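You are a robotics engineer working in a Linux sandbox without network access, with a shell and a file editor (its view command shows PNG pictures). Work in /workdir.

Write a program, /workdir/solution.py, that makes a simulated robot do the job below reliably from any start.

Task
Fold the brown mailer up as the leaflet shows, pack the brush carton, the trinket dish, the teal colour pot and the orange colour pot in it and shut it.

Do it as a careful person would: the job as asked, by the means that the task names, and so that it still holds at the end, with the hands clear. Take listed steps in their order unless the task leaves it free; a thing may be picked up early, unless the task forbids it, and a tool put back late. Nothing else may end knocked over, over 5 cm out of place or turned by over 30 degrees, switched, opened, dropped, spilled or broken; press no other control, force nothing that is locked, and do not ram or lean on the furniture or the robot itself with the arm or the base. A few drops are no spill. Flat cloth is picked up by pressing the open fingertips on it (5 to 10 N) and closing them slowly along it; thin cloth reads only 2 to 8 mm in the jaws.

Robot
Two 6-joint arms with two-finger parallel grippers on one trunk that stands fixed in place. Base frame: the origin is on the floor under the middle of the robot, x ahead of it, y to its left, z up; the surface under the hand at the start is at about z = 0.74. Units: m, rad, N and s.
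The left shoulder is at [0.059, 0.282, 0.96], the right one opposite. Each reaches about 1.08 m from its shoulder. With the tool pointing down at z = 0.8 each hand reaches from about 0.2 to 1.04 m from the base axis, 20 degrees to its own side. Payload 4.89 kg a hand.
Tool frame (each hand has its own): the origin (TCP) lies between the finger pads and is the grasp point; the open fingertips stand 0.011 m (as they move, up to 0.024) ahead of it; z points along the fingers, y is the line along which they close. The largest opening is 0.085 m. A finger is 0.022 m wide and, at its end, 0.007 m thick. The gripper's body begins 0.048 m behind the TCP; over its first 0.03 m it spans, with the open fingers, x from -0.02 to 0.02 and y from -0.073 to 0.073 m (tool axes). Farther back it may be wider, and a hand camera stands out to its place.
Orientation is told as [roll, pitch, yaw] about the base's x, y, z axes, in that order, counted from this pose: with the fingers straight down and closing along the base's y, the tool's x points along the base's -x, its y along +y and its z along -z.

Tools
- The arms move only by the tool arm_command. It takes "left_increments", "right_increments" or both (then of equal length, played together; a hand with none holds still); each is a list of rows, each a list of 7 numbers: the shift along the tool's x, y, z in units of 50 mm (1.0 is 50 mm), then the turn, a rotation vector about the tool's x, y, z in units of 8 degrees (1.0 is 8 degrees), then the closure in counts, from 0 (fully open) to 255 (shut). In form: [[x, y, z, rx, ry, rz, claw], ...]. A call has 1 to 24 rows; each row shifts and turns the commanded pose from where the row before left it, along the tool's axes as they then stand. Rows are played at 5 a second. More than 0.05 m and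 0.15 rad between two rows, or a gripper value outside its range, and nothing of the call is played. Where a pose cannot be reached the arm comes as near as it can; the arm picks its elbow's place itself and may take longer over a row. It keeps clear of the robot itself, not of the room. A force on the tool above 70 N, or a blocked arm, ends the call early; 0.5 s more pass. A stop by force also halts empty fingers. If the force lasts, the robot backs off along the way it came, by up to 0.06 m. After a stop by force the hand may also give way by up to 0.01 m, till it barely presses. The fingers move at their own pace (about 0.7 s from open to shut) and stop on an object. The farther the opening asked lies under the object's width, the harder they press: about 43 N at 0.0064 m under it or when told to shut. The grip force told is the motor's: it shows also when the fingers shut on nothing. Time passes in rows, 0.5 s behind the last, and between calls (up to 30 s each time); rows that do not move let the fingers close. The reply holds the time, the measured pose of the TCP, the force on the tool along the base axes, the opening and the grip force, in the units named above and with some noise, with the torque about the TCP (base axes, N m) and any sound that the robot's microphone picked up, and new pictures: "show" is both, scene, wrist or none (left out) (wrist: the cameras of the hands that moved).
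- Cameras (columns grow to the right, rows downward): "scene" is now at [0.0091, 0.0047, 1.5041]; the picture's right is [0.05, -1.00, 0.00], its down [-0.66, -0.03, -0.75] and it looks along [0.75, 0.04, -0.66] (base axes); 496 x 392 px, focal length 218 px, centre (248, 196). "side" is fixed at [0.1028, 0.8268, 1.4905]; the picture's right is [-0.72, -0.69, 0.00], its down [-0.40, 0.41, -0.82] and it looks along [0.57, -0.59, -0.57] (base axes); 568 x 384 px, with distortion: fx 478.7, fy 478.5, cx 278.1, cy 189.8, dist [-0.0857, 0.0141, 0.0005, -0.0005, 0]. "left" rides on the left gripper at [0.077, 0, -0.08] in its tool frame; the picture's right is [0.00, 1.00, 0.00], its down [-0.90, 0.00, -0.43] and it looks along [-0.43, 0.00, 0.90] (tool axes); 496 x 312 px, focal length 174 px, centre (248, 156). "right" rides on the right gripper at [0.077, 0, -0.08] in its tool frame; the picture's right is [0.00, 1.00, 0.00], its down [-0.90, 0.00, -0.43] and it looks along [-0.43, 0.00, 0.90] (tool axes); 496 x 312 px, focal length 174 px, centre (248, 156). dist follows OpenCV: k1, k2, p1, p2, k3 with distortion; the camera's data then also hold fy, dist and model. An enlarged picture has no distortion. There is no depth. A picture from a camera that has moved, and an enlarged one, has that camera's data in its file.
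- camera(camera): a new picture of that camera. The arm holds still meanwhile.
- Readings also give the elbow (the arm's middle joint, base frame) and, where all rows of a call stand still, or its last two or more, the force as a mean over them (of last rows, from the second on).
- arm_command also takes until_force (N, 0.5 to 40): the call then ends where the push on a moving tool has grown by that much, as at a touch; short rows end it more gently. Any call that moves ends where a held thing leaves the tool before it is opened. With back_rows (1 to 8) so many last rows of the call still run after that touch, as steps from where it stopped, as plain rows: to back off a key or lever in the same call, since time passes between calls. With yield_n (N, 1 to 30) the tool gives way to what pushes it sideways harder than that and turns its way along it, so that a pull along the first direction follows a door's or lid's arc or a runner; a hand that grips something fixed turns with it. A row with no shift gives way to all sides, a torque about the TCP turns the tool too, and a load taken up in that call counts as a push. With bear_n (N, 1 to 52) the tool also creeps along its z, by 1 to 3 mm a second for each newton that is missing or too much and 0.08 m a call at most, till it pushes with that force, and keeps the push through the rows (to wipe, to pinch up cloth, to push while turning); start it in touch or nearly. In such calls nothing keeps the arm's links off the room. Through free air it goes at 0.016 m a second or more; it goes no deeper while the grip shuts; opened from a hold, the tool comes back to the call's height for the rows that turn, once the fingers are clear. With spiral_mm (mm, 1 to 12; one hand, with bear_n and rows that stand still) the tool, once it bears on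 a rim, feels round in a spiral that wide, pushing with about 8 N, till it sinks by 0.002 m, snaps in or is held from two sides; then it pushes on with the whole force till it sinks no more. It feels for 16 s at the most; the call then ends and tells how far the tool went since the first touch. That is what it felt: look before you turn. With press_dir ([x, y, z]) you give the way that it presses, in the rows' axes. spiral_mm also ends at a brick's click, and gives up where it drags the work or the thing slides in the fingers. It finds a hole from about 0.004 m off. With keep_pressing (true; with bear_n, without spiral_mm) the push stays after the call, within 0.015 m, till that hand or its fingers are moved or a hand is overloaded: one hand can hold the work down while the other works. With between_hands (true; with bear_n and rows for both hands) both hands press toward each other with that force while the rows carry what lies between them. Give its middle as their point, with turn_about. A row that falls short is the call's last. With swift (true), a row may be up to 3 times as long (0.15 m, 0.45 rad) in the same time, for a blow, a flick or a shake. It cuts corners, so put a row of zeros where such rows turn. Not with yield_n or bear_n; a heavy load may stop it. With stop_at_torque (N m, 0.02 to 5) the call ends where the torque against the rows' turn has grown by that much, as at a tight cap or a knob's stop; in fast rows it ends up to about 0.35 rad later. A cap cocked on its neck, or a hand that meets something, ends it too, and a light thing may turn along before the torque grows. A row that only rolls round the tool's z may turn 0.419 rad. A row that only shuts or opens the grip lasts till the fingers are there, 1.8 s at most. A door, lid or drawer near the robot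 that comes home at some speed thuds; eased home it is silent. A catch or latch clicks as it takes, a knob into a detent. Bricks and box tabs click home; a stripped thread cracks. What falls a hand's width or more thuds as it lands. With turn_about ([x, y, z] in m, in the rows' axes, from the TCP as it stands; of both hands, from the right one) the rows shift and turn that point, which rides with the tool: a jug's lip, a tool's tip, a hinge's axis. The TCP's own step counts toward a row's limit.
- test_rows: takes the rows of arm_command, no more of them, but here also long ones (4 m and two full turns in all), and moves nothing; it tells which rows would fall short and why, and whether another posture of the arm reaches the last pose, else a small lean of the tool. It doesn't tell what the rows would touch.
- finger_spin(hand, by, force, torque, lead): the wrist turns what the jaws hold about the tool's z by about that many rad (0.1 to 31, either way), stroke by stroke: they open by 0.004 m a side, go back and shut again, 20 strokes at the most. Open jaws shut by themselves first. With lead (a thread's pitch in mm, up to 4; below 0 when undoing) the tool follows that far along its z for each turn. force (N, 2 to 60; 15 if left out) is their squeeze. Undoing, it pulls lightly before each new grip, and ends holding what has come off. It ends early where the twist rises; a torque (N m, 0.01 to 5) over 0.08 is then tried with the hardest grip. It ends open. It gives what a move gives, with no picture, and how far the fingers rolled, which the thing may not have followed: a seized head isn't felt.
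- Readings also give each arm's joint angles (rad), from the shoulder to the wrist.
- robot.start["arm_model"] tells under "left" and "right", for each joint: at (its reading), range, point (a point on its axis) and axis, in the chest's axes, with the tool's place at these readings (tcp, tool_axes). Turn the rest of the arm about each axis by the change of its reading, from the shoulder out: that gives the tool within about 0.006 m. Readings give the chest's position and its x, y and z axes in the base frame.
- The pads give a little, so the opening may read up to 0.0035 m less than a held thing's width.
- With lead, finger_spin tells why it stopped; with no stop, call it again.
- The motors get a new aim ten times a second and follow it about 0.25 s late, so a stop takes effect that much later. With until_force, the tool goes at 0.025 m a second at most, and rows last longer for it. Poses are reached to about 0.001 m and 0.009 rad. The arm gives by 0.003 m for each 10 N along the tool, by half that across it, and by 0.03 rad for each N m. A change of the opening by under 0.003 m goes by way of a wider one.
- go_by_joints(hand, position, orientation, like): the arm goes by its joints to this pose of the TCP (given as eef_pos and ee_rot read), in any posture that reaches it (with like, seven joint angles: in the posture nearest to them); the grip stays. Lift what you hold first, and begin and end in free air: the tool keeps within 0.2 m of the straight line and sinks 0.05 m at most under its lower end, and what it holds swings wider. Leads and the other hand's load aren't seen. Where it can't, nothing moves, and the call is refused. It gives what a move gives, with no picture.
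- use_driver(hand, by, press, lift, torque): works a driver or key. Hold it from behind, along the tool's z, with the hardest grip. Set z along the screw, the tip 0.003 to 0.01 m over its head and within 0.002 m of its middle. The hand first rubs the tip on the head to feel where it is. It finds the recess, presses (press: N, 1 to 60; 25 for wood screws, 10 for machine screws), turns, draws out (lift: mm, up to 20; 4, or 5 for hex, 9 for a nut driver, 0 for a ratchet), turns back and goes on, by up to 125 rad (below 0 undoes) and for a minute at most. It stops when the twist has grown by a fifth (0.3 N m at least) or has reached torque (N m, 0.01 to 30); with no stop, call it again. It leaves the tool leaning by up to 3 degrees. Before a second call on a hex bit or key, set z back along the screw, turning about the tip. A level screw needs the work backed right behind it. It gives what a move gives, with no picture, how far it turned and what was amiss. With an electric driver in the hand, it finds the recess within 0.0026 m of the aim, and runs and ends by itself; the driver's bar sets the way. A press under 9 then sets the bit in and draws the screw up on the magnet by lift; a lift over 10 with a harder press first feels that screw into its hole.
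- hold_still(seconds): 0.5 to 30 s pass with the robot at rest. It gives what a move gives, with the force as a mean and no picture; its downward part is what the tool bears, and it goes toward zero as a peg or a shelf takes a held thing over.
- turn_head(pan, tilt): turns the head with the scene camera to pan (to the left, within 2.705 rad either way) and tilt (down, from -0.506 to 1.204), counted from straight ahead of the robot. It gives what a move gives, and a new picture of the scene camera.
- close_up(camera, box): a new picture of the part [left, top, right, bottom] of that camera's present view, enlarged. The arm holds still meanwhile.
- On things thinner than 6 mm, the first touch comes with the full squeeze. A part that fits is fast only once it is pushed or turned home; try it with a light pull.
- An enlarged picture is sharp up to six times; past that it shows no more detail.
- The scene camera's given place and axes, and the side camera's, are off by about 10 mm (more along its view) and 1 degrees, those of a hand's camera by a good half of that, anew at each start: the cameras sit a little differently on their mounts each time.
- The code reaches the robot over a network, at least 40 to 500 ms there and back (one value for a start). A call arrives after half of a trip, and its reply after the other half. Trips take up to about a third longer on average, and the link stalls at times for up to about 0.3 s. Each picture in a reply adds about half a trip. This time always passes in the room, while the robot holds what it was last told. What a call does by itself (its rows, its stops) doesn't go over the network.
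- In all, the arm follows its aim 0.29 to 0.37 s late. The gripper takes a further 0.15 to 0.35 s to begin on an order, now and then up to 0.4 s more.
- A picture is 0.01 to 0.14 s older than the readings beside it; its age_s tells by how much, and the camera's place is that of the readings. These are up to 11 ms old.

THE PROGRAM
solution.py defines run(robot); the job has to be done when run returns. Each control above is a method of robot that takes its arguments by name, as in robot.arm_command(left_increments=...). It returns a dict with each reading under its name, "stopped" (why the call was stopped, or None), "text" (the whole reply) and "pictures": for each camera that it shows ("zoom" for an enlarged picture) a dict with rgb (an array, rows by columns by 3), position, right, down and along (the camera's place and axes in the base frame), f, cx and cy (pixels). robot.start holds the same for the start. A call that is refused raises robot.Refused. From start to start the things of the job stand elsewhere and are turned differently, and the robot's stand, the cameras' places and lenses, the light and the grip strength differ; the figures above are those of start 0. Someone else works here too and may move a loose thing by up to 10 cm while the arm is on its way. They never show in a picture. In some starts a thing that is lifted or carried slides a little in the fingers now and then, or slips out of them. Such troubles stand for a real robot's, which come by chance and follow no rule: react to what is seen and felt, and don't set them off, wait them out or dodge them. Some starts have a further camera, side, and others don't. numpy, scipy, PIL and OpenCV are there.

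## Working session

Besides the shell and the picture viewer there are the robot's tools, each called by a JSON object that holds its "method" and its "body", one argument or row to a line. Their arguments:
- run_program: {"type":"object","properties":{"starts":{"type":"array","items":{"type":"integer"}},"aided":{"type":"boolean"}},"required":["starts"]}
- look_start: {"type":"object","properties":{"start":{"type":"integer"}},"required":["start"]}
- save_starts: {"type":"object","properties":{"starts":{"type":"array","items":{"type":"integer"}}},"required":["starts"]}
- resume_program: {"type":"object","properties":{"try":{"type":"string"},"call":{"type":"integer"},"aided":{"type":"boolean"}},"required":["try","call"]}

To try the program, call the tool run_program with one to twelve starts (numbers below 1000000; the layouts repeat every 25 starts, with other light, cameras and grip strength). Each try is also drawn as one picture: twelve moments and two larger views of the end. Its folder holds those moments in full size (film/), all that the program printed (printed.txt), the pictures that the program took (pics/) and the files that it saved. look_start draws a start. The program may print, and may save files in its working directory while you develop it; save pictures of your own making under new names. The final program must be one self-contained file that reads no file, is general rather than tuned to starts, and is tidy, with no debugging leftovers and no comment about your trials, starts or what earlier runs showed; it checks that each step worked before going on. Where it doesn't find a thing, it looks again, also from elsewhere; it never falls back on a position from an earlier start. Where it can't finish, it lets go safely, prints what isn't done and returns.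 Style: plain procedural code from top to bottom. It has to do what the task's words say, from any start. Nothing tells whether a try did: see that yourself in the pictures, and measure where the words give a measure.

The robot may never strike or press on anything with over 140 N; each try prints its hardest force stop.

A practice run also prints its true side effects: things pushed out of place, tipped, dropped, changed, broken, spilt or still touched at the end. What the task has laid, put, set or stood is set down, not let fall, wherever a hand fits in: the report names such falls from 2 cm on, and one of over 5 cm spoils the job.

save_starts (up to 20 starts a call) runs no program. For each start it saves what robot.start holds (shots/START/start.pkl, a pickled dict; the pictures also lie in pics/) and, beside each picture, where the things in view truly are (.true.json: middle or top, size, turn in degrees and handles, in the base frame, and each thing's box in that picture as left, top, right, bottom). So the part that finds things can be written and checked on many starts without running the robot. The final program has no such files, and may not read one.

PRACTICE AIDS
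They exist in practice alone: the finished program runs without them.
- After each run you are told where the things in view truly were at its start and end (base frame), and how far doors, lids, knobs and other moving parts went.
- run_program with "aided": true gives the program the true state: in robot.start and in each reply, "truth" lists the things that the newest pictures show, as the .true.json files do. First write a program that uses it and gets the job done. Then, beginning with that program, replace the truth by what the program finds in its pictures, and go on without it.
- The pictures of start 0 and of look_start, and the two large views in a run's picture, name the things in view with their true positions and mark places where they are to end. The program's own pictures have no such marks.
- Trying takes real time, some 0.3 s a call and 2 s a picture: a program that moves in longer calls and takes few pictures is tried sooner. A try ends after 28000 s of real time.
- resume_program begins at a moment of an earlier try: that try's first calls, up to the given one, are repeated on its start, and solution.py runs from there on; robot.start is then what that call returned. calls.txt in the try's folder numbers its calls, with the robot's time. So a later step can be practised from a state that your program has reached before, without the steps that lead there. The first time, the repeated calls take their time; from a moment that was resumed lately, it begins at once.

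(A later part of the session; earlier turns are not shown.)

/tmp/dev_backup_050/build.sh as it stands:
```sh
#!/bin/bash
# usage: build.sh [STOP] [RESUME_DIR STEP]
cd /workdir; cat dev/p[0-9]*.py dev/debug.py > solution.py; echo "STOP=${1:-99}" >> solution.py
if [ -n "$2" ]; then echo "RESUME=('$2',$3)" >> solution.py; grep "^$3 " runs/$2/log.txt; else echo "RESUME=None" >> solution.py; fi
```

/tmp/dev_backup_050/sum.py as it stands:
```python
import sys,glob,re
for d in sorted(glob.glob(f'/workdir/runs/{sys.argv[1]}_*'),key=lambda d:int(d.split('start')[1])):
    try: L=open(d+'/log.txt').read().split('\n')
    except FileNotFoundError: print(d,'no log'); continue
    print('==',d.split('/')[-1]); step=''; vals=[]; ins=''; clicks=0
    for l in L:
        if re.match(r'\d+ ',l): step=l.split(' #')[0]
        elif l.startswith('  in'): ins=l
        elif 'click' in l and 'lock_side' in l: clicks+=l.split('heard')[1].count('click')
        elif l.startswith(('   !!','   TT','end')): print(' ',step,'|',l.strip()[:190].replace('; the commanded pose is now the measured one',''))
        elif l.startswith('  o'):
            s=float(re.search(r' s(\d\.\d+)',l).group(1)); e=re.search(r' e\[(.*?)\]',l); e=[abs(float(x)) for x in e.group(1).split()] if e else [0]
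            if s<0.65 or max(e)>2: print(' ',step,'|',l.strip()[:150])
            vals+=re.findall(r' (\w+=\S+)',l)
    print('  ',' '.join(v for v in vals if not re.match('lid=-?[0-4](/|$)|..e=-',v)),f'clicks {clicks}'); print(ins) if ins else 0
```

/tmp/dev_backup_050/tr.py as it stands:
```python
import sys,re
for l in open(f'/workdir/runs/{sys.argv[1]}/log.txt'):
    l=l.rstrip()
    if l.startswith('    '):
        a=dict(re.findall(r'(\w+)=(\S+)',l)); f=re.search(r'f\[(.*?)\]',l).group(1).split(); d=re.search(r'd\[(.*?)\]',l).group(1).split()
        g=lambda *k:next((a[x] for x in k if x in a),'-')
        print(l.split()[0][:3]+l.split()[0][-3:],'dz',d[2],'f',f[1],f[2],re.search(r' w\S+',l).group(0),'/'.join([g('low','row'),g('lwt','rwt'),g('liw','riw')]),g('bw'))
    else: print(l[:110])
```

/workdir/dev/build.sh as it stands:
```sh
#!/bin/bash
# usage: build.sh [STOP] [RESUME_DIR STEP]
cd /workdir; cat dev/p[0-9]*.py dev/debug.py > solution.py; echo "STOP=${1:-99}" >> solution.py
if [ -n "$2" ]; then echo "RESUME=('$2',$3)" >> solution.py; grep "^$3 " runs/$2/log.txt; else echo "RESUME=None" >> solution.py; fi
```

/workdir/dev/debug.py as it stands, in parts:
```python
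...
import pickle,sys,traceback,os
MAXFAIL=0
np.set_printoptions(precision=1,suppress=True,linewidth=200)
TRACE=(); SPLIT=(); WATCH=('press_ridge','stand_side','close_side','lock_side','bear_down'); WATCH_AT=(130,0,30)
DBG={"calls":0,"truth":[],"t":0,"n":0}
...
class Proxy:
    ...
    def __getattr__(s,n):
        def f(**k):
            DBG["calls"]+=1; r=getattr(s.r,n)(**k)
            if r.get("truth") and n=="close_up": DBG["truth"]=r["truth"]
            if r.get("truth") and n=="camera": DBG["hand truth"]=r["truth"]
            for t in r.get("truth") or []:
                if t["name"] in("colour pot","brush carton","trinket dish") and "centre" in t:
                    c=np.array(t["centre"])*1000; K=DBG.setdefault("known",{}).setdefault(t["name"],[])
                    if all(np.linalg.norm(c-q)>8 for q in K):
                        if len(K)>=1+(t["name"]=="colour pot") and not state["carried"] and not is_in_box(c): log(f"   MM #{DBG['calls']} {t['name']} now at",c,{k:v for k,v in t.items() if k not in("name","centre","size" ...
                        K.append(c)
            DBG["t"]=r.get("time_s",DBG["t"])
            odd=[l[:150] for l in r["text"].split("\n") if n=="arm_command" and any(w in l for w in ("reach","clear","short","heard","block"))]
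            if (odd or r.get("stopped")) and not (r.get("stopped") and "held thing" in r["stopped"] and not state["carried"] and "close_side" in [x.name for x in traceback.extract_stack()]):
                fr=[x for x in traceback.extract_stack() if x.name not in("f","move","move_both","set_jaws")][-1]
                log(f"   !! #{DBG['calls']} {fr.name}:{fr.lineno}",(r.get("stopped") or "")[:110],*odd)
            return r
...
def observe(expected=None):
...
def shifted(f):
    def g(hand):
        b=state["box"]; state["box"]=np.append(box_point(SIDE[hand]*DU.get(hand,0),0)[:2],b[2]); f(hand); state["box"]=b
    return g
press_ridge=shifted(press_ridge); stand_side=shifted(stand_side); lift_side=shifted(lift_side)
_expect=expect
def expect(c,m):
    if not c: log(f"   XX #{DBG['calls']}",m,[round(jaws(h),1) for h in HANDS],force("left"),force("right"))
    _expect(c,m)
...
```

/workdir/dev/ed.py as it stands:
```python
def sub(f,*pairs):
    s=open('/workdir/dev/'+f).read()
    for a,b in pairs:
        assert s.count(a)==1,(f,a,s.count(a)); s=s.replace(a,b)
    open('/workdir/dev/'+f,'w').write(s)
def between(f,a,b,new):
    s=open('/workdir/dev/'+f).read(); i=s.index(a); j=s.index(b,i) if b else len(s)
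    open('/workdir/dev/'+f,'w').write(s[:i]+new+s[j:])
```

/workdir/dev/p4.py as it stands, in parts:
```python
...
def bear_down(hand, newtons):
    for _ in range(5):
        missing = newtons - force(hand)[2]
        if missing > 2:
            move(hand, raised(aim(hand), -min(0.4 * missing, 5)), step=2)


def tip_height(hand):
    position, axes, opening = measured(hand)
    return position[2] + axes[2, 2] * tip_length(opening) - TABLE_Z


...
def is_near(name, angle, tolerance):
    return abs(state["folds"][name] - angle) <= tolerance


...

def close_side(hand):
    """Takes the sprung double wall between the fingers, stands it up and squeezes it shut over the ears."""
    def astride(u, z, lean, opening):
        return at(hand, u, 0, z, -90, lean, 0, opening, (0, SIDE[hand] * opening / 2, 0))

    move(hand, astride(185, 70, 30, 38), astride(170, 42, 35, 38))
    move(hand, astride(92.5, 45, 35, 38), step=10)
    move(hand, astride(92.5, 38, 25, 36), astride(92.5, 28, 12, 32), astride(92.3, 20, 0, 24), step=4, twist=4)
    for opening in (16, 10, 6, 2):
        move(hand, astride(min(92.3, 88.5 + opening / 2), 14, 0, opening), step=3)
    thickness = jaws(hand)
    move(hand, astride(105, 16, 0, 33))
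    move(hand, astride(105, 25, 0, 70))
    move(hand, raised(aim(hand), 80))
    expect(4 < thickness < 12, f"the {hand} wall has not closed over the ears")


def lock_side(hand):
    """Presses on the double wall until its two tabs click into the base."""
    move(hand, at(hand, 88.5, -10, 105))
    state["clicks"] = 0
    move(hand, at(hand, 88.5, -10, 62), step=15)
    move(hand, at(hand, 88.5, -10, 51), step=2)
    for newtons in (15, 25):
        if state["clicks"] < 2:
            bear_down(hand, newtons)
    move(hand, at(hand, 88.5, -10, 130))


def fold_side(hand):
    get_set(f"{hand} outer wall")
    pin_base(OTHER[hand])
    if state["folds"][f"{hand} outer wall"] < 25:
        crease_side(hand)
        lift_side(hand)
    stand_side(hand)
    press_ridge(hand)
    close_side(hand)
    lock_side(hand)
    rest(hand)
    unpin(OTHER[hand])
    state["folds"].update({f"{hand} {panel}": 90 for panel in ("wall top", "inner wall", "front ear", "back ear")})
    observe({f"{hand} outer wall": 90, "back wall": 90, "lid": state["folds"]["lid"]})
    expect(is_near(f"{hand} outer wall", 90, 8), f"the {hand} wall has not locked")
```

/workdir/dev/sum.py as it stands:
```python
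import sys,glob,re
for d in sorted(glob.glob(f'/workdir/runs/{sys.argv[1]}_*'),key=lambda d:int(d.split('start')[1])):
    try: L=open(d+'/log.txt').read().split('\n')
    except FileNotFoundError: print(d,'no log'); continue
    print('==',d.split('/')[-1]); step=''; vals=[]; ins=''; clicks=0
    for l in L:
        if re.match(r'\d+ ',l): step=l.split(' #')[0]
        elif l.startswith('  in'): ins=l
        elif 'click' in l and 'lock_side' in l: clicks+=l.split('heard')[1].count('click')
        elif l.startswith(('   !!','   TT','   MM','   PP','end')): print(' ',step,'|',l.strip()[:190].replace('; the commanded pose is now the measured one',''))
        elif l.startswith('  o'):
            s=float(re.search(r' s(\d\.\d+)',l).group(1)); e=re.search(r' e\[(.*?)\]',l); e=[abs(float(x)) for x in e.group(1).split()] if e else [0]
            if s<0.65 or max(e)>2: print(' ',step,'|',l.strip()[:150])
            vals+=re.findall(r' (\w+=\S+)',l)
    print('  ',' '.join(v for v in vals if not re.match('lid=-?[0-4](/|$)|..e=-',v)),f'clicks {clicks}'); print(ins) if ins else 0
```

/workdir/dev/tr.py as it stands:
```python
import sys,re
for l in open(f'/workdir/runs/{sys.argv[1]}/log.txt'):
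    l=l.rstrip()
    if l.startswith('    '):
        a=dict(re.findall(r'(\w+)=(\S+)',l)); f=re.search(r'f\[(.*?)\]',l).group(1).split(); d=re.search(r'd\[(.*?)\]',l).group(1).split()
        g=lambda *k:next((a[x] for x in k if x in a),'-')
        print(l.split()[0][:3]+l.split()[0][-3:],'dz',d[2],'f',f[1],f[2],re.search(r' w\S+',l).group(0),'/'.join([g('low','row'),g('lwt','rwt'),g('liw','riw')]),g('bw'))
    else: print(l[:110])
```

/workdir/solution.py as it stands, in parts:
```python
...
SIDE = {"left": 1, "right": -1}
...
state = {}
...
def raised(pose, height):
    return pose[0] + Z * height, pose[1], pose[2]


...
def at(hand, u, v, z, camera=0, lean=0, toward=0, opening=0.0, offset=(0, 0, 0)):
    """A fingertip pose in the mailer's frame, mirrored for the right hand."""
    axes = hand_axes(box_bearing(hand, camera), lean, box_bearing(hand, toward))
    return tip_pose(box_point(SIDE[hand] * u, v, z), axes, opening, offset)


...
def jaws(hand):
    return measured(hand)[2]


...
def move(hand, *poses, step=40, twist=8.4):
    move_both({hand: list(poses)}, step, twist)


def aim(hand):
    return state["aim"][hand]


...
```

```bash
cd /workdir && dev/build.sh 9 052_start8 8 && echo "DU={'left':3,'right':-3}; SPLIT=('close_side',); WATCH=('press_ridge','close_side','lock_side','bear_down')" >> solution.py
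```

```text
8 fold_side('left',) #229 t397
8 fold_side('left',) #290 t517
8 fold_side('left',) #334 t590
8 fold_side('left',) #377 t662
```

{"method": "resume_program", "body": {
  "try": "052_start8",
  "call": 229,
  "aided": true
}}

```text
start 8: the program ran to its end; ended at 534 s after 85 calls; force stops 0; side effects: none; picture: runs/059_start8/film.png
truly, at the start (base frame, m): brown mailer middle [0.753, 0.037, 0.741], turned -68.0 degrees; brush carton middle [0.693, 0.293, 0.749], turned -168.0 degrees; brown mailer inside top [0.756, 0.039, 0.742], turned -68.0 degrees; trinket dish middle [0.867, 0.286, 0.75], turned 145.0 degrees; colour pot middle [0.718, -0.225, 0.75], turned 85.0 degrees; colour pot middle [0.91, -0.166, 0.75], turned -49.0 degrees; mould key middle [0.785, -0.423, 0.748], turned -90.0 degrees; pouring collar middle [0.69, -0.45, 0.746], turned -90.0 degrees; mould key middle [0.84, -0.418, 0.748], turned -90.0 degrees; plaster cup model middle [0.685, -0.545, 0.766], turned -90.0 degrees; mould key middle [0.895, -0.424, 0.748], turned -90.0 degrees; brown mailer right inner wall middle [0.82, -0.126, 0.741], turned to 0.0 degrees (shut 90.0, open 0.0); brown mailer right front ear middle [0.72, -0.098, 0.741], turned to -0.0 degrees (shut 90.0, open 0.0); mould key middle [0.95, -0.42, 0.748], turned -90.0 degrees; brown mailer right wall top middle [0.809, -0.099, 0.741], turned to 0.0 degrees (shut 90.0, open 0.0); brown mailer left inner wall middle [0.686, 0.2, 0.741], turned to 0.0 degrees (shut 90.0, open 0.0)
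truly, at the end (base frame, m): brown mailer middle [0.661, 0.0, 0.741], turned -90.0 degrees; brush carton middle [0.693, 0.293, 0.749], turned -168.0 degrees; brown mailer inside top [0.665, 0.0, 0.742], turned -90.0 degrees; trinket dish middle [0.867, 0.286, 0.75], turned 145.0 degrees; colour pot middle [0.735, -0.271, 0.75], turned 85.0 degrees; colour pot middle [0.91, -0.166, 0.75], turned -49.0 degrees; brown mailer left lid wing middle [0.725, 0.103, 0.852], turned to 0.7 degrees (shut 90.0, open 0.0); brown mailer right lid wing middle [0.726, -0.102, 0.852], turned to 0.1 degrees (shut 90.0, open 0.0); brown mailer right inner wall middle [0.661, -0.176, 0.741], turned to -0.0 degrees (shut 90.0, open 0.0); brown mailer left wall top middle [0.661, 0.089, 0.795], turned to 88.8 degrees (shut 90.0, open 0.0); brown mailer right wall top middle [0.661, -0.147, 0.741], turned to 0.1 degrees (shut 90.0, open 0.0); brown mailer left outer wall middle [0.661, 0.091, 0.768], turned to 89.4 degrees (shut 90.0, open 0.0); brown mailer left front ear middle [0.627, 0.089, 0.768], turned to 89.4 degrees (shut 90.0, open 0.0); brown mailer right front ear middle [0.627, -0.087, 0.768], turned to 92.2 degrees (shut 90.0, open 0.0); brown mailer left inner wall middle [0.661, 0.086, 0.769], turned to 90.4 degrees (shut 90.0, open 0.0); brown mailer right outer wall middle [0.661, -0.118, 0.741], turned to 0.2 degrees (shut 90.0, open 0.0)
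truly, parts that move: brown mailer right inner wall turns from 90 (shut) to 0 (open) degrees: 0 at the start, 0 to 0 on the way, -0 at the end; brown mailer right front ear turns from 90 (shut) to 0 (open) degrees: -0 at the start, -0 to 92.4 on the way, 92.2 at the end; brown mailer right wall top turns from 90 (shut) to 0 (open) degrees: 0 at the start, 0 to 0.2 on the way, 0.1 at the end; brown mailer left inner wall turns from 90 (shut) to 0 (open) degrees: 0 at the start, 0 to 105.7 on the way, 90.4 at the end; brown mailer left lid wing turns from 90 (shut) to 0 (open) degrees: 0.8 at the start, 0.7 to 0.8 on the way, 0.7 at the end; brown mailer right lid wing turns from 90 (shut) to 0 (open) degrees: 0.1 at the start, 0.1 to 0.1 on the way, 0.1 at the end; brown mailer left wall top turns from 90 (shut) to 0 (open) degrees: 1.2 at the start, 0.3 to 94.1 on the way, 88.8 at the end; brown mailer left front ear turns from 90 (shut) to 0 (open) degrees: 91.3 at the start, 89.4 to 104.6 on the way, 89.4 at the end
```

```bash
cd /workdir && python3 dev/tr.py 059_start8
```

```text
8 fold_side('left',) #229 t0
  o25 #236 make_room s0.94 [658.2  -0.3  -0.1] e[ 1.2 -0.3 -0.1]
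  o26 #240 get_set s0.95 [657.9  -0.1  -0.2] e[ 0.6 -0.1  0.1] low=0/0
  o27 #244 approach s0.93 [657.9  -0.1  -0.1] e[ 0.9 -0.  -0.1]
  o28 #254 crease_side s0.82 [659.3  -0.5   0.1] e[ 1.3 -0.5  0.1] liw=17
pre196 dz 0.9 f 2. 0.  w0.0/h62.9 92/9/35 83
pre197 dz 8.4 f -0.7 20.9  w0.0/h56.5 91/71/24 82
pre198 dz 11.7 f 0.4 24.8  w0.0/h55.7 90/85/24 83
bea975 dz 13.4 f 0.2 28.2  w0.0/h55.3 90/89/24 84
pre203 dz -0.8 f -0.1 -0.6  w0.0/h89.3 51/52/24 84
clo211 dz -0.2 f 0.6 -0.4  w38.1/h79.3 51/52/24 84
clo211 dz -0.4 f -0.4 0.  w38.1/h52.5 51/52/24 84
clo212 dz -0.2 f 1.6 0.5  w38.1/h55.6 90/52/24 84
clo213 dz -0. f 0.2 1.  w36.5/h45.7 90/69/30 84
clo213 dz 0.1 f -0.2 1.1  w32.1/h31.4 90/90/39 85
clo213 dz 0.8 f 4.1 4.7  w23.1/h20.7 91/94/59 85
clo215 dz -0.4 f 3.3 -2.9  w16.3/h13.6 90/89/78 85
clo215 dz 0.9 f 5. 0.7  w8.7/h14.9 90/72/104 85
clo215 dz 0. f 2.9 -2.5  w6.3/h14.0 90/76/105 85
clo215 dz 0.1 f 4.7 0.5  w6.3/h14.2 90/77/104 85
clo217 dz 1.6 f -0.6 0.3  w33.4/h17.7 90/77/102 85
clo218 dz 2. f 0. -0.3  w70.6/h27.2 90/77/102 85
clo219 dz 2.8 f -0.5 -1.2  w70.6/h108.0 90/78/102 85
loc225 dz 2.4 f -0.1 0.5  w0.0/h107.4 90/78/102 85
loc227 dz 0.7 f 0.6 0.  w0.0/h62.7 90/78/102 85
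   !! #305 lock_side:1228  heard: click, click
loc228 dz 4.9 f 0.4 8.1  w0.0/h55.9 90/89/90 85
loc232 dz 3.4 f 0.2 0.  w0.0/h133.4 -/89/90 85
  o29 #314 fold_side s0.89 [661.3   0.    0.2] e[0.3 0.  0.2] low=89/89 bw=86 lid=-1
9 fold_side('right',) #314 t532
end 532.3
```

```bash
cd /workdir && for d in runs/052_* runs/046_* runs/05[3-9]_*; do echo "== $d"; grep -E "heard|^[89] fold_side|fold_side s" $d/log.txt | cut -c1-140 | sed -e 's/ \[.*e\[[^]]*\]//' | tr '\n' '|' | sed -e 's/  */ /g'; echo; done
```

```text
== runs/052_start10
8 fold_side('left',) #240 t376| !! #281 close_side:1192 heard: click, click| o29 #299 fold_side s0.90 low=90/90 bw=86 lid=0|9 fold_side('right',) #299 t479| o34 #357 fold_side s0.86 row=89/90 bw=86 lid=-0|
== runs/052_start11
8 fold_side('left',) #270 t443| o33 #328 fold_side s0.80 low=46/49 bw=87 lid=1 (lwt 25) (liw 76)|8 fold_side('left',) #331 t558| o37 #372 fold_side s0.83 low=49/52 bw=86 lid=2 (lwt 26) (liw 76)|8 fold_side('left',) #375 t626| o41 #416 fold_side s0.83 low=50/52 bw=87 lid=1 (lwt 26) (liw 76)|8 fold_side('left',) #419 t693| o45 #461 fold_side s0.82 low=49/51 bw=87 lid=1 (lwt 26) (liw 76)|
== runs/052_start2
8 fold_side('left',) #247 t364| !! #294 lock_side:1205 heard: click, click| o30 #301 fold_side s0.91 low=89/90 bw=86 lid=-0|9 fold_side('right',) #301 t459| !! #349 lock_side:1205 heard: click, click| o35 #356 fold_side s0.89 row=90/90 bw=86 lid=0|
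== runs/052_start3
8 fold_side('left',) #253 t343| o32 #321 fold_side s0.80 low=51/52 bw=86 lid=-0 (lwt 50) (liw 62)|8 fold_side('left',) #324 t451| !! #355 lock_side:1205 heard: click, click| o36 #362 fold_side s0.90 low=89/90 bw=86 lid=-0|9 fold_side('right',) #362 t496| !! #411 lock_side:1205 heard: click, click| o41 #418 fold_side s0.88 row=90/90 bw=86 lid=-1|
== runs/052_start4
8 fold_side('left',) #220 t333|8 fold_side('left',) #272 t425| !! #303 lock_side:1205 heard: click, click| o31 #310 fold_side s0.87 low=90/90 bw=86 lid=0|9 fold_side('right',) #310 t477| !! #352 close_side:1192 heard: click, click| o36 #367 fold_side s0.86 row=90/90 bw=86 lid=0|
== runs/052_start6
8 fold_side('left',) #279 t523| !! #320 close_side:1192 heard: click, click| o34 #336 fold_side s0.92 low=90/90 bw=86 lid=0|9 fold_side('right',) #336 t642| o39 #396 fold_side s0.80 row=49/52 bw=87 lid=0 (rwt 24) (riw 81)|9 fold_side('right',) #399 t776| o43 #437 fold_side s0.76 row=49/52 bw=87 lid=0 (rwt 27) (riw 81)|9 fold_side('right',) #440 t853| o47 #480 fold_side s0.75 row=49/52 bw=87 lid=-0 (rwt 26) (riw 81)|9 fold_side('right',) #483 t928| o51 #528 fold_side s0.77 row=49/52 bw=87 lid=0 (rwt 26) (riw 81)|
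== runs/052_start8
8 fold_side('left',) #229 t397| o29 #287 fold_side s0.83 low=43/46 bw=86 lid=-0 (lwt 27) (liw 74)|8 fold_side('left',) #290 t517| o33 #331 fold_side s0.84 low=46/49 bw=87 lid=-1 (lwt 26) (liw 75)|8 fold_side('left',) #334 t590| o37 #374 fold_side s0.84 low=49/52 bw=87 lid=-1 (lwt 27) (liw 76)|8 fold_side('left',) #377 t662| o41 #418 fold_side s0.83 low=49/52 bw=87 lid=-1 (lwt 27) (liw 76)|
== runs/052_start9
8 fold_side('left',) #253 t403| !! #294 close_side:1192 heard: click, click| o31 #311 fold_side s0.90 low=89/90 bw=86 lid=-0|9 fold_side('right',) #311 t509| !! #359 lock_side:1205 heard: click, click| o36 #366 fold_side s0.89 row=89/90 bw=87 lid=-1|
== runs/046_start1
 !! #191 lock_side:1107 heard: click, click| o17 #199 fold_side s0.96 low=89/89 bw=85 lid=-0|8 fold_side('right',) #199 t420|8 fold_side('right',) #217 t461| !! #253 lock_side:1107 heard: click, click| o22 #261 fold_side s0.95 row=90/89 bw=85 lid=-1|
== runs/046_start2
 !! #242 lock_side:1107 heard: click, click| o19 #250 fold_side s0.91 low=89/89 bw=86 lid=-0|8 fold_side('right',) #250 t416| !! #285 lock_side:1107 heard: click, click| o22 #293 fold_side s0.91 row=90/89 bw=86 lid=-0|
== runs/046_start3
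 o24 #283 fold_side s0.78 low=51/51 bw=83 lid=-3 (lwt 48) (liw 61)| o27 #333 fold_side s0.77 low=51/52 bw=84 lid=-4 (lwt 48) (liw 62)|
== runs/046_start4
 !! #209 lock_side:1107 heard: click, click| o18 #217 fold_side s0.87 low=89/90 bw=86 lid=-1|8 fold_side('right',) #217 t381| !! #251 lock_side:1107 heard: click, click| o21 #259 fold_side s0.84 row=90/90 bw=86 lid=-0|
== runs/046_start5
 !! #225 lock_side:1107 heard: click, click| o20 #233 fold_side s0.86 low=89/89 bw=87 lid=-3 (rw 19)|8 fold_side('right',) #233 t377| !! #268 lock_side:1107 heard: click, click| o23 #276 fold_side s0.81 row=90/89 bw=86 lid=-2 (rw 18)|
== runs/046_start6

== runs/046_start7
 !! #272 lock_side:1107 heard: click, click| o26 #280 fold_side s0.91 low=90/90 bw=85 lid=1|8 fold_side('right',) #280 t454| !! #315 lock_side:1107 heard: click, click| o29 #323 fold_side s0.84 row=89/90 bw=85 lid=1|
== runs/046_start8
 !! #225 lock_side:1107 heard: click, click| o20 #233 fold_side s0.90 low=90/90 bw=86 lid=-0|8 fold_side('right',) #233 t448| !! #269 lock_side:1107 heard: click, click| o23 #277 fold_side s0.87 row=89/90 bw=86 lid=-1| !! #334 pack:1169 heard: thud, thud| !! #337 put_down:796 heard: thud, thud|
== runs/053_start8
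8 fold_side('left',) #229 t0| !! #284 close_side:1192 heard: click, click| o29 #313 fold_side s0.94 low=89/90 bw=86 lid=-0|9 fold_side('right',) #313 t519|
== runs/054_start8
8 fold_side('left',) #229 t0|
== runs/055_start8
8 fold_side('left',) #229 t0| !! #296 lock_side:1229 heard: click, click| o29 #305 fold_side s0.94 low=89/90 bw=86 lid=-0|9 fold_side('right',) #305 t516| o34 #386 fold_side s0.81 row=49/52 bw=86 lid=-0 (rwt 25) (riw 80)|
== runs/056_start8
8 fold_side('left',) #229 t0|
== runs/057_start8
8 fold_side('left',) #229 t0|
== runs/058_start8
8 fold_side('left',) #229 t0| o29 #349 fold_side s0.93 low=90/90 bw=86 lid=-0 (lwt 73) (liw 105)|9 fold_side('right',) #349 t558| !! #459 lock_side:1228 heard: click, click| o34 #466 fold_side s0.92 row=89/90 bw=87 lid=-1 (lwt 73) (liw 104)|
== runs/059_start8
8 fold_side('left',) #229 t0| !! #305 lock_side:1228 heard: click, click| o29 #314 fold_side s0.89 low=89/89 bw=86 lid=-1|9 fold_side('right',) #314 t532|
```

```bash
cd /workdir && python3 - <<'E'
import sys; sys.path.insert(0,'dev')
from ed import *
between('p4.py','def close_side(hand):','def fold_side(hand):','''def astride_side(hand, u, z, lean, opening):
    """The outer fingertip's pad at a point, the jaws closing across the side wall."""
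    return at(hand, u, 0, z, -90, lean, 0, opening, (0, SIDE[hand] * opening / 2, 0))


def close_side(hand):
    """Takes the sprung double wall between the fingers and stands it up over the ears."""
    move(hand, astride_side(hand, 185, 70, 30, 38), astride_side(hand, 170, 42, 35, 38))
    move(hand, astride_side(hand, 92.5, 45, 35, 38), step=10)
    move(hand, *[astride_side(hand, 92.4, *stage) for stage in ((38, 25, 36), (28, 12, 32), (20, 0, 24))], step=4, twist=4)


def squeeze_side(hand):
    """Squeezes the double wall shut and drags its inner half down, so that the tabs find their slots."""
    for opening in (16, 10, 6, 2):
        move(hand, astride_side(hand, min(92.3, 88.5 + opening / 2), 16, 0, opening), step=3)
    thickness = jaws(hand)
    if state["clicks"] < 2:
        move(hand, astride_side(hand, 89.5, 8, 0, 2), step=2)
    move(hand, astride_side(hand, 105, 16, 0, 33))
    move(hand, astride_side(hand, 105, 25, 0, 70))
    move(hand, raised(aim(hand), 80))
    expect(4 < thickness < 12, f"the {hand} wall has not closed over the ears")


def lock_side(hand):
    """Presses on the double wall until its two tabs click into the base."""
    move(hand, at(hand, 88.5, -10, 105))
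    move(hand, at(hand, 88.5, -10, 62), step=15)
    move(hand, at(hand, 88.5, -10, 51), step=2)
    for newtons in (15, 25):
        if state["clicks"] < 2:
            bear_down(hand, newtons)
    move(hand, at(hand, 88.5, -10, 130))


''')
sub('p4.py',('''    close_side(hand)
    lock_side(hand)
''','''    state["clicks"] = 0
    close_side(hand)
    squeeze_side(hand)
    lock_side(hand)
'''))
sub('debug.py',('"close_side" in [x.name','"heard" not in r["text"] and "squeeze_side" in [x.name'),("press_ridge=shifted(press_ridge); stand_side=shifted(stand_side); lift_side=shifted(lift_side)","press_ridge=shifted(press_ridge); stand_side=shifted(stand_side); lift_side=shifted(lift_side); close_side=shifted(close_side); squeeze_side=shifted(squeeze_side)"))
E
dev/build.sh 10 052_start8 8 >/dev/null && echo "DU={'left':2,'right':-2}; SPLIT=(); WATCH=('close_side','squeeze_side','lock_side','bear_down')" >> solution.py
```

```text
(no output)
```

{"method": "resume_program", "body": {
  "try": "052_start8",
  "call": 229,
  "aided": true
}}

```text
start 8: the program ran to its end; ended at 643 s after 147 calls; force stops 0; side effects: none; picture: runs/060_start8/film.png
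truly, at the start (base frame, m): brown mailer middle [0.753, 0.037, 0.741], turned -68.0 degrees; brush carton middle [0.693, 0.293, 0.749], turned -168.0 degrees; brown mailer inside top [0.756, 0.039, 0.742], turned -68.0 degrees; trinket dish middle [0.867, 0.286, 0.75], turned 145.0 degrees; colour pot middle [0.718, -0.225, 0.75], turned 85.0 degrees; colour pot middle [0.91, -0.166, 0.75], turned -49.0 degrees; mould key middle [0.785, -0.423, 0.748], turned -90.0 degrees; pouring collar middle [0.69, -0.45, 0.746], turned -90.0 degrees; mould key middle [0.84, -0.418, 0.748], turned -90.0 degrees; plaster cup model middle [0.685, -0.545, 0.766], turned -90.0 degrees; mould key middle [0.895, -0.424, 0.748], turned -90.0 degrees; brown mailer right inner wall middle [0.82, -0.126, 0.741], turned to 0.0 degrees (shut 90.0, open 0.0); brown mailer right front ear middle [0.72, -0.098, 0.741], turned to -0.0 degrees (shut 90.0, open 0.0); mould key middle [0.95, -0.42, 0.748], turned -90.0 degrees; brown mailer right wall top middle [0.809, -0.099, 0.741], turned to 0.0 degrees (shut 90.0, open 0.0); brown mailer left inner wall middle [0.686, 0.2, 0.741], turned to 0.0 degrees (shut 90.0, open 0.0)
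truly, at the end (base frame, m): brown mailer middle [0.661, 0.0, 0.741], turned -90.0 degrees; brush carton middle [0.693, 0.293, 0.749], turned -168.0 degrees; brown mailer inside top [0.665, 0.0, 0.742], turned -90.0 degrees; trinket dish middle [0.867, 0.286, 0.75], turned 145.0 degrees; colour pot middle [0.735, -0.271, 0.75], turned 85.0 degrees; colour pot middle [0.91, -0.166, 0.75], turned -49.0 degrees; brown mailer left lid wing middle [0.723, 0.103, 0.852], turned to 0.6 degrees (shut 90.0, open 0.0); brown mailer right lid wing middle [0.725, -0.102, 0.852], turned to 0.1 degrees (shut 90.0, open 0.0); brown mailer left wall top middle [0.661, 0.089, 0.795], turned to 88.8 degrees (shut 90.0, open 0.0); brown mailer right wall top middle [0.661, -0.088, 0.795], turned to 88.2 degrees (shut 90.0, open 0.0); brown mailer left outer wall middle [0.661, 0.091, 0.768], turned to 89.5 degrees (shut 90.0, open 0.0); brown mailer left front ear middle [0.627, 0.089, 0.768], turned to 89.5 degrees (shut 90.0, open 0.0); brown mailer right front ear middle [0.628, -0.088, 0.768], turned to 89.5 degrees (shut 90.0, open 0.0); brown mailer right outer wall middle [0.661, -0.091, 0.768], turned to 89.5 degrees (shut 90.0, open 0.0); brown mailer left inner wall middle [0.661, 0.086, 0.769], turned to 90.4 degrees (shut 90.0, open 0.0); brown mailer right inner wall middle [0.661, -0.086, 0.769], turned to 91.3 degrees (shut 90.0, open 0.0)
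truly, parts that move: brown mailer right inner wall turns from 90 (shut) to 0 (open) degrees: 0 at the start, 0 to 92.2 on the way, 91.3 at the end; brown mailer right front ear turns from 90 (shut) to 0 (open) degrees: -0 at the start, -0 to 102.8 on the way, 89.5 at the end; brown mailer right wall top turns from 90 (shut) to 0 (open) degrees: 0 at the start, 0 to 99.9 on the way, 88.2 at the end; brown mailer left inner wall turns from 90 (shut) to 0 (open) degrees: 0 at the start, 0 to 103.6 on the way, 90.4 at the end; brown mailer left lid wing turns from 90 (shut) to 0 (open) degrees: 0.8 at the start, 0.6 to 0.8 on the way, 0.6 at the end; brown mailer right lid wing turns from 90 (shut) to 0 (open) degrees: 0.1 at the start, 0.1 to 0.1 on the way, 0.1 at the end; brown mailer left wall top turns from 90 (shut) to 0 (open) degrees: 1.2 at the start, 0.3 to 100.7 on the way, 88.8 at the end; brown mailer left front ear turns from 90 (shut) to 0 (open) degrees: 91.3 at the start, 89.4 to 106 on the way, 89.5 at the end
```

```bash
cd /workdir && python3 dev/tr.py 060_start8 | grep -v "^  o"
```

```text
8 fold_side('left',) #229 t0
bea975 dz 13.9 f -0.2 30.8  w0.0/h55.5 90/89/23 84
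clo213 dz -0.3 f -0.3 0.  w38.0/h52.5 51/51/23 84
clo214 dz 0.1 f 1. 0.1  w38.0/h55.9 87/54/24 84
clo215 dz 0.1 f -1. 0.  w24.0/h20.1 89/97/57 85
squ221 dz 3.1 f -4.6 6.4  w16.9/h19.1 89/101/62 86
squ221 dz 3.7 f -4.5 7.6  w12.9/h19.7 89/82/88 86
squ221 dz 3.3 f 0. 8.  w6.5/h19.3 90/77/103 86
squ221 dz 3.1 f -0.7 6.8  w6.5/h19.2 90/78/102 86
squ224 dz 10.9 f 1.6 20.7  w6.5/h19.0 90/80/100 86
squ225 dz 1.3 f 0.3 0.3  w33.5/h17.4 90/82/97 86
squ226 dz 0.2 f 0.1 -0.6  w70.4/h25.3 90/82/97 86
squ227 dz 2.3 f 0.2 -0.1  w70.4/h107.4 90/82/97 86
loc233 dz 0.5 f -0.5 -0.7  w0.0/h105.5 90/82/97 86
loc234 dz 1.3 f 0.1 -1.  w0.0/h63.3 90/82/97 86
   !! #294 lock_side:1235  heard: click, click
loc235 dz 4.7 f -0.3 8.  w0.0/h55.7 90/89/90 86
loc239 dz 0.4 f -0.4 0.3  w0.0/h130.4 -/89/90 86
9 fold_side('right',) #303 t517
bea975 dz 14.5 f 0.4 28.9  w0.0/h55.2 89/96/19 -
clo213 dz 0.3 f 0.4 0.1  w38.0/h53.1 51/55/19 86
clo214 dz -0.3 f 0.1 -0.4  w38.0/h55.6 89/56/19 -
clo215 dz 0.6 f -1.2 2.  w24.6/h20.6 89/100/52 -
squ221 dz 2.1 f -2.1 4.  w17.1/h18.1 89/100/64 -
   !! #351 squeeze_side:1221  heard: click, click
squ221 dz 0.1 f -3.7 0.3  w10.6/h16.1 90/88/92 -
squ221 dz 1.1 f -1.7 -0.3  w6.9/h17.1 90/88/92 -
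squ221 dz 0.8 f -4.2 3.2  w6.5/h16.9 90/88/92 -
squ225 dz 1.6 f 0.8 -0.1  w33.9/h17.7 90/88/92 -
squ226 dz 1.4 f 0.6 0.1  w70.4/h26.5 90/88/91 -
squ227 dz 1. f 0.1 0.6  w70.4/h106.1 -/88/91 86
loc233 dz 1. f 0. -0.2  w0.0/h106.0 -/88/91 86
loc234 dz 0.6 f 1. -0.5  w0.0/h62.6 90/88/91 -
loc235 dz 4.8 f 0. 7.6  w0.0/h55.8 90/88/91 -
loc239 dz 3.1 f 0.3 0.9  w0.0/h133.1 -/88/- 86
10 pack('teal pot',) #376 t641
end 641.4
```

```bash
cd /workdir && python3 - <<'E'
import sys; sys.path.insert(0,'dev')
from ed import *
sub('p4.py',('''    for newtons in (15, 25):
        if state["clicks"] < 2:
            bear_down(hand, newtons)
    move(hand, at(hand, 88.5, -10, 130))
''','''    for newtons in (15, 25, 40):
        if state["clicks"] < 2:
            bear_down(hand, newtons)
    locked = state["clicks"] >= 2 or tip_height(hand) < 55.6
    move(hand, at(hand, 88.5, -10, 130))
    expect(locked, f"the tabs of the {hand} wall have not clicked in")
'''),('''    if state["clicks"] < 2:
        move(hand, astride_side(hand, 89.5, 8, 0, 2), step=2)
''','''    if state["clicks"] < 2:
        move(hand, astride_side(hand, 89.5, 9, 0, 2), step=2)
'''),('''    observe({f"{hand} outer wall": 90, "back wall": 90, "lid": state["folds"]["lid"]})
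    expect(is_near(f"{hand} outer wall", 90, 8), f"the {hand} wall has not locked")''','''    observe({f"{hand} outer wall": 90, "back wall": 90, "lid": state["folds"]["lid"]})
    expect(is_near(f"{hand} outer wall", 90, 8), f"the {hand} wall does not stay upright")'''))
sub('debug.py',("MAXFAIL=0","MAXFAIL=3"),("WATCH=('press_ridge','stand_side','close_side','lock_side','bear_down')","WATCH=()"))
sub('sum.py',("elif 'click' in l and 'lock_side' in l:","elif 'click' in l and '_side' in l:"))
E
dev/build.sh
```

```text
(no output)
```

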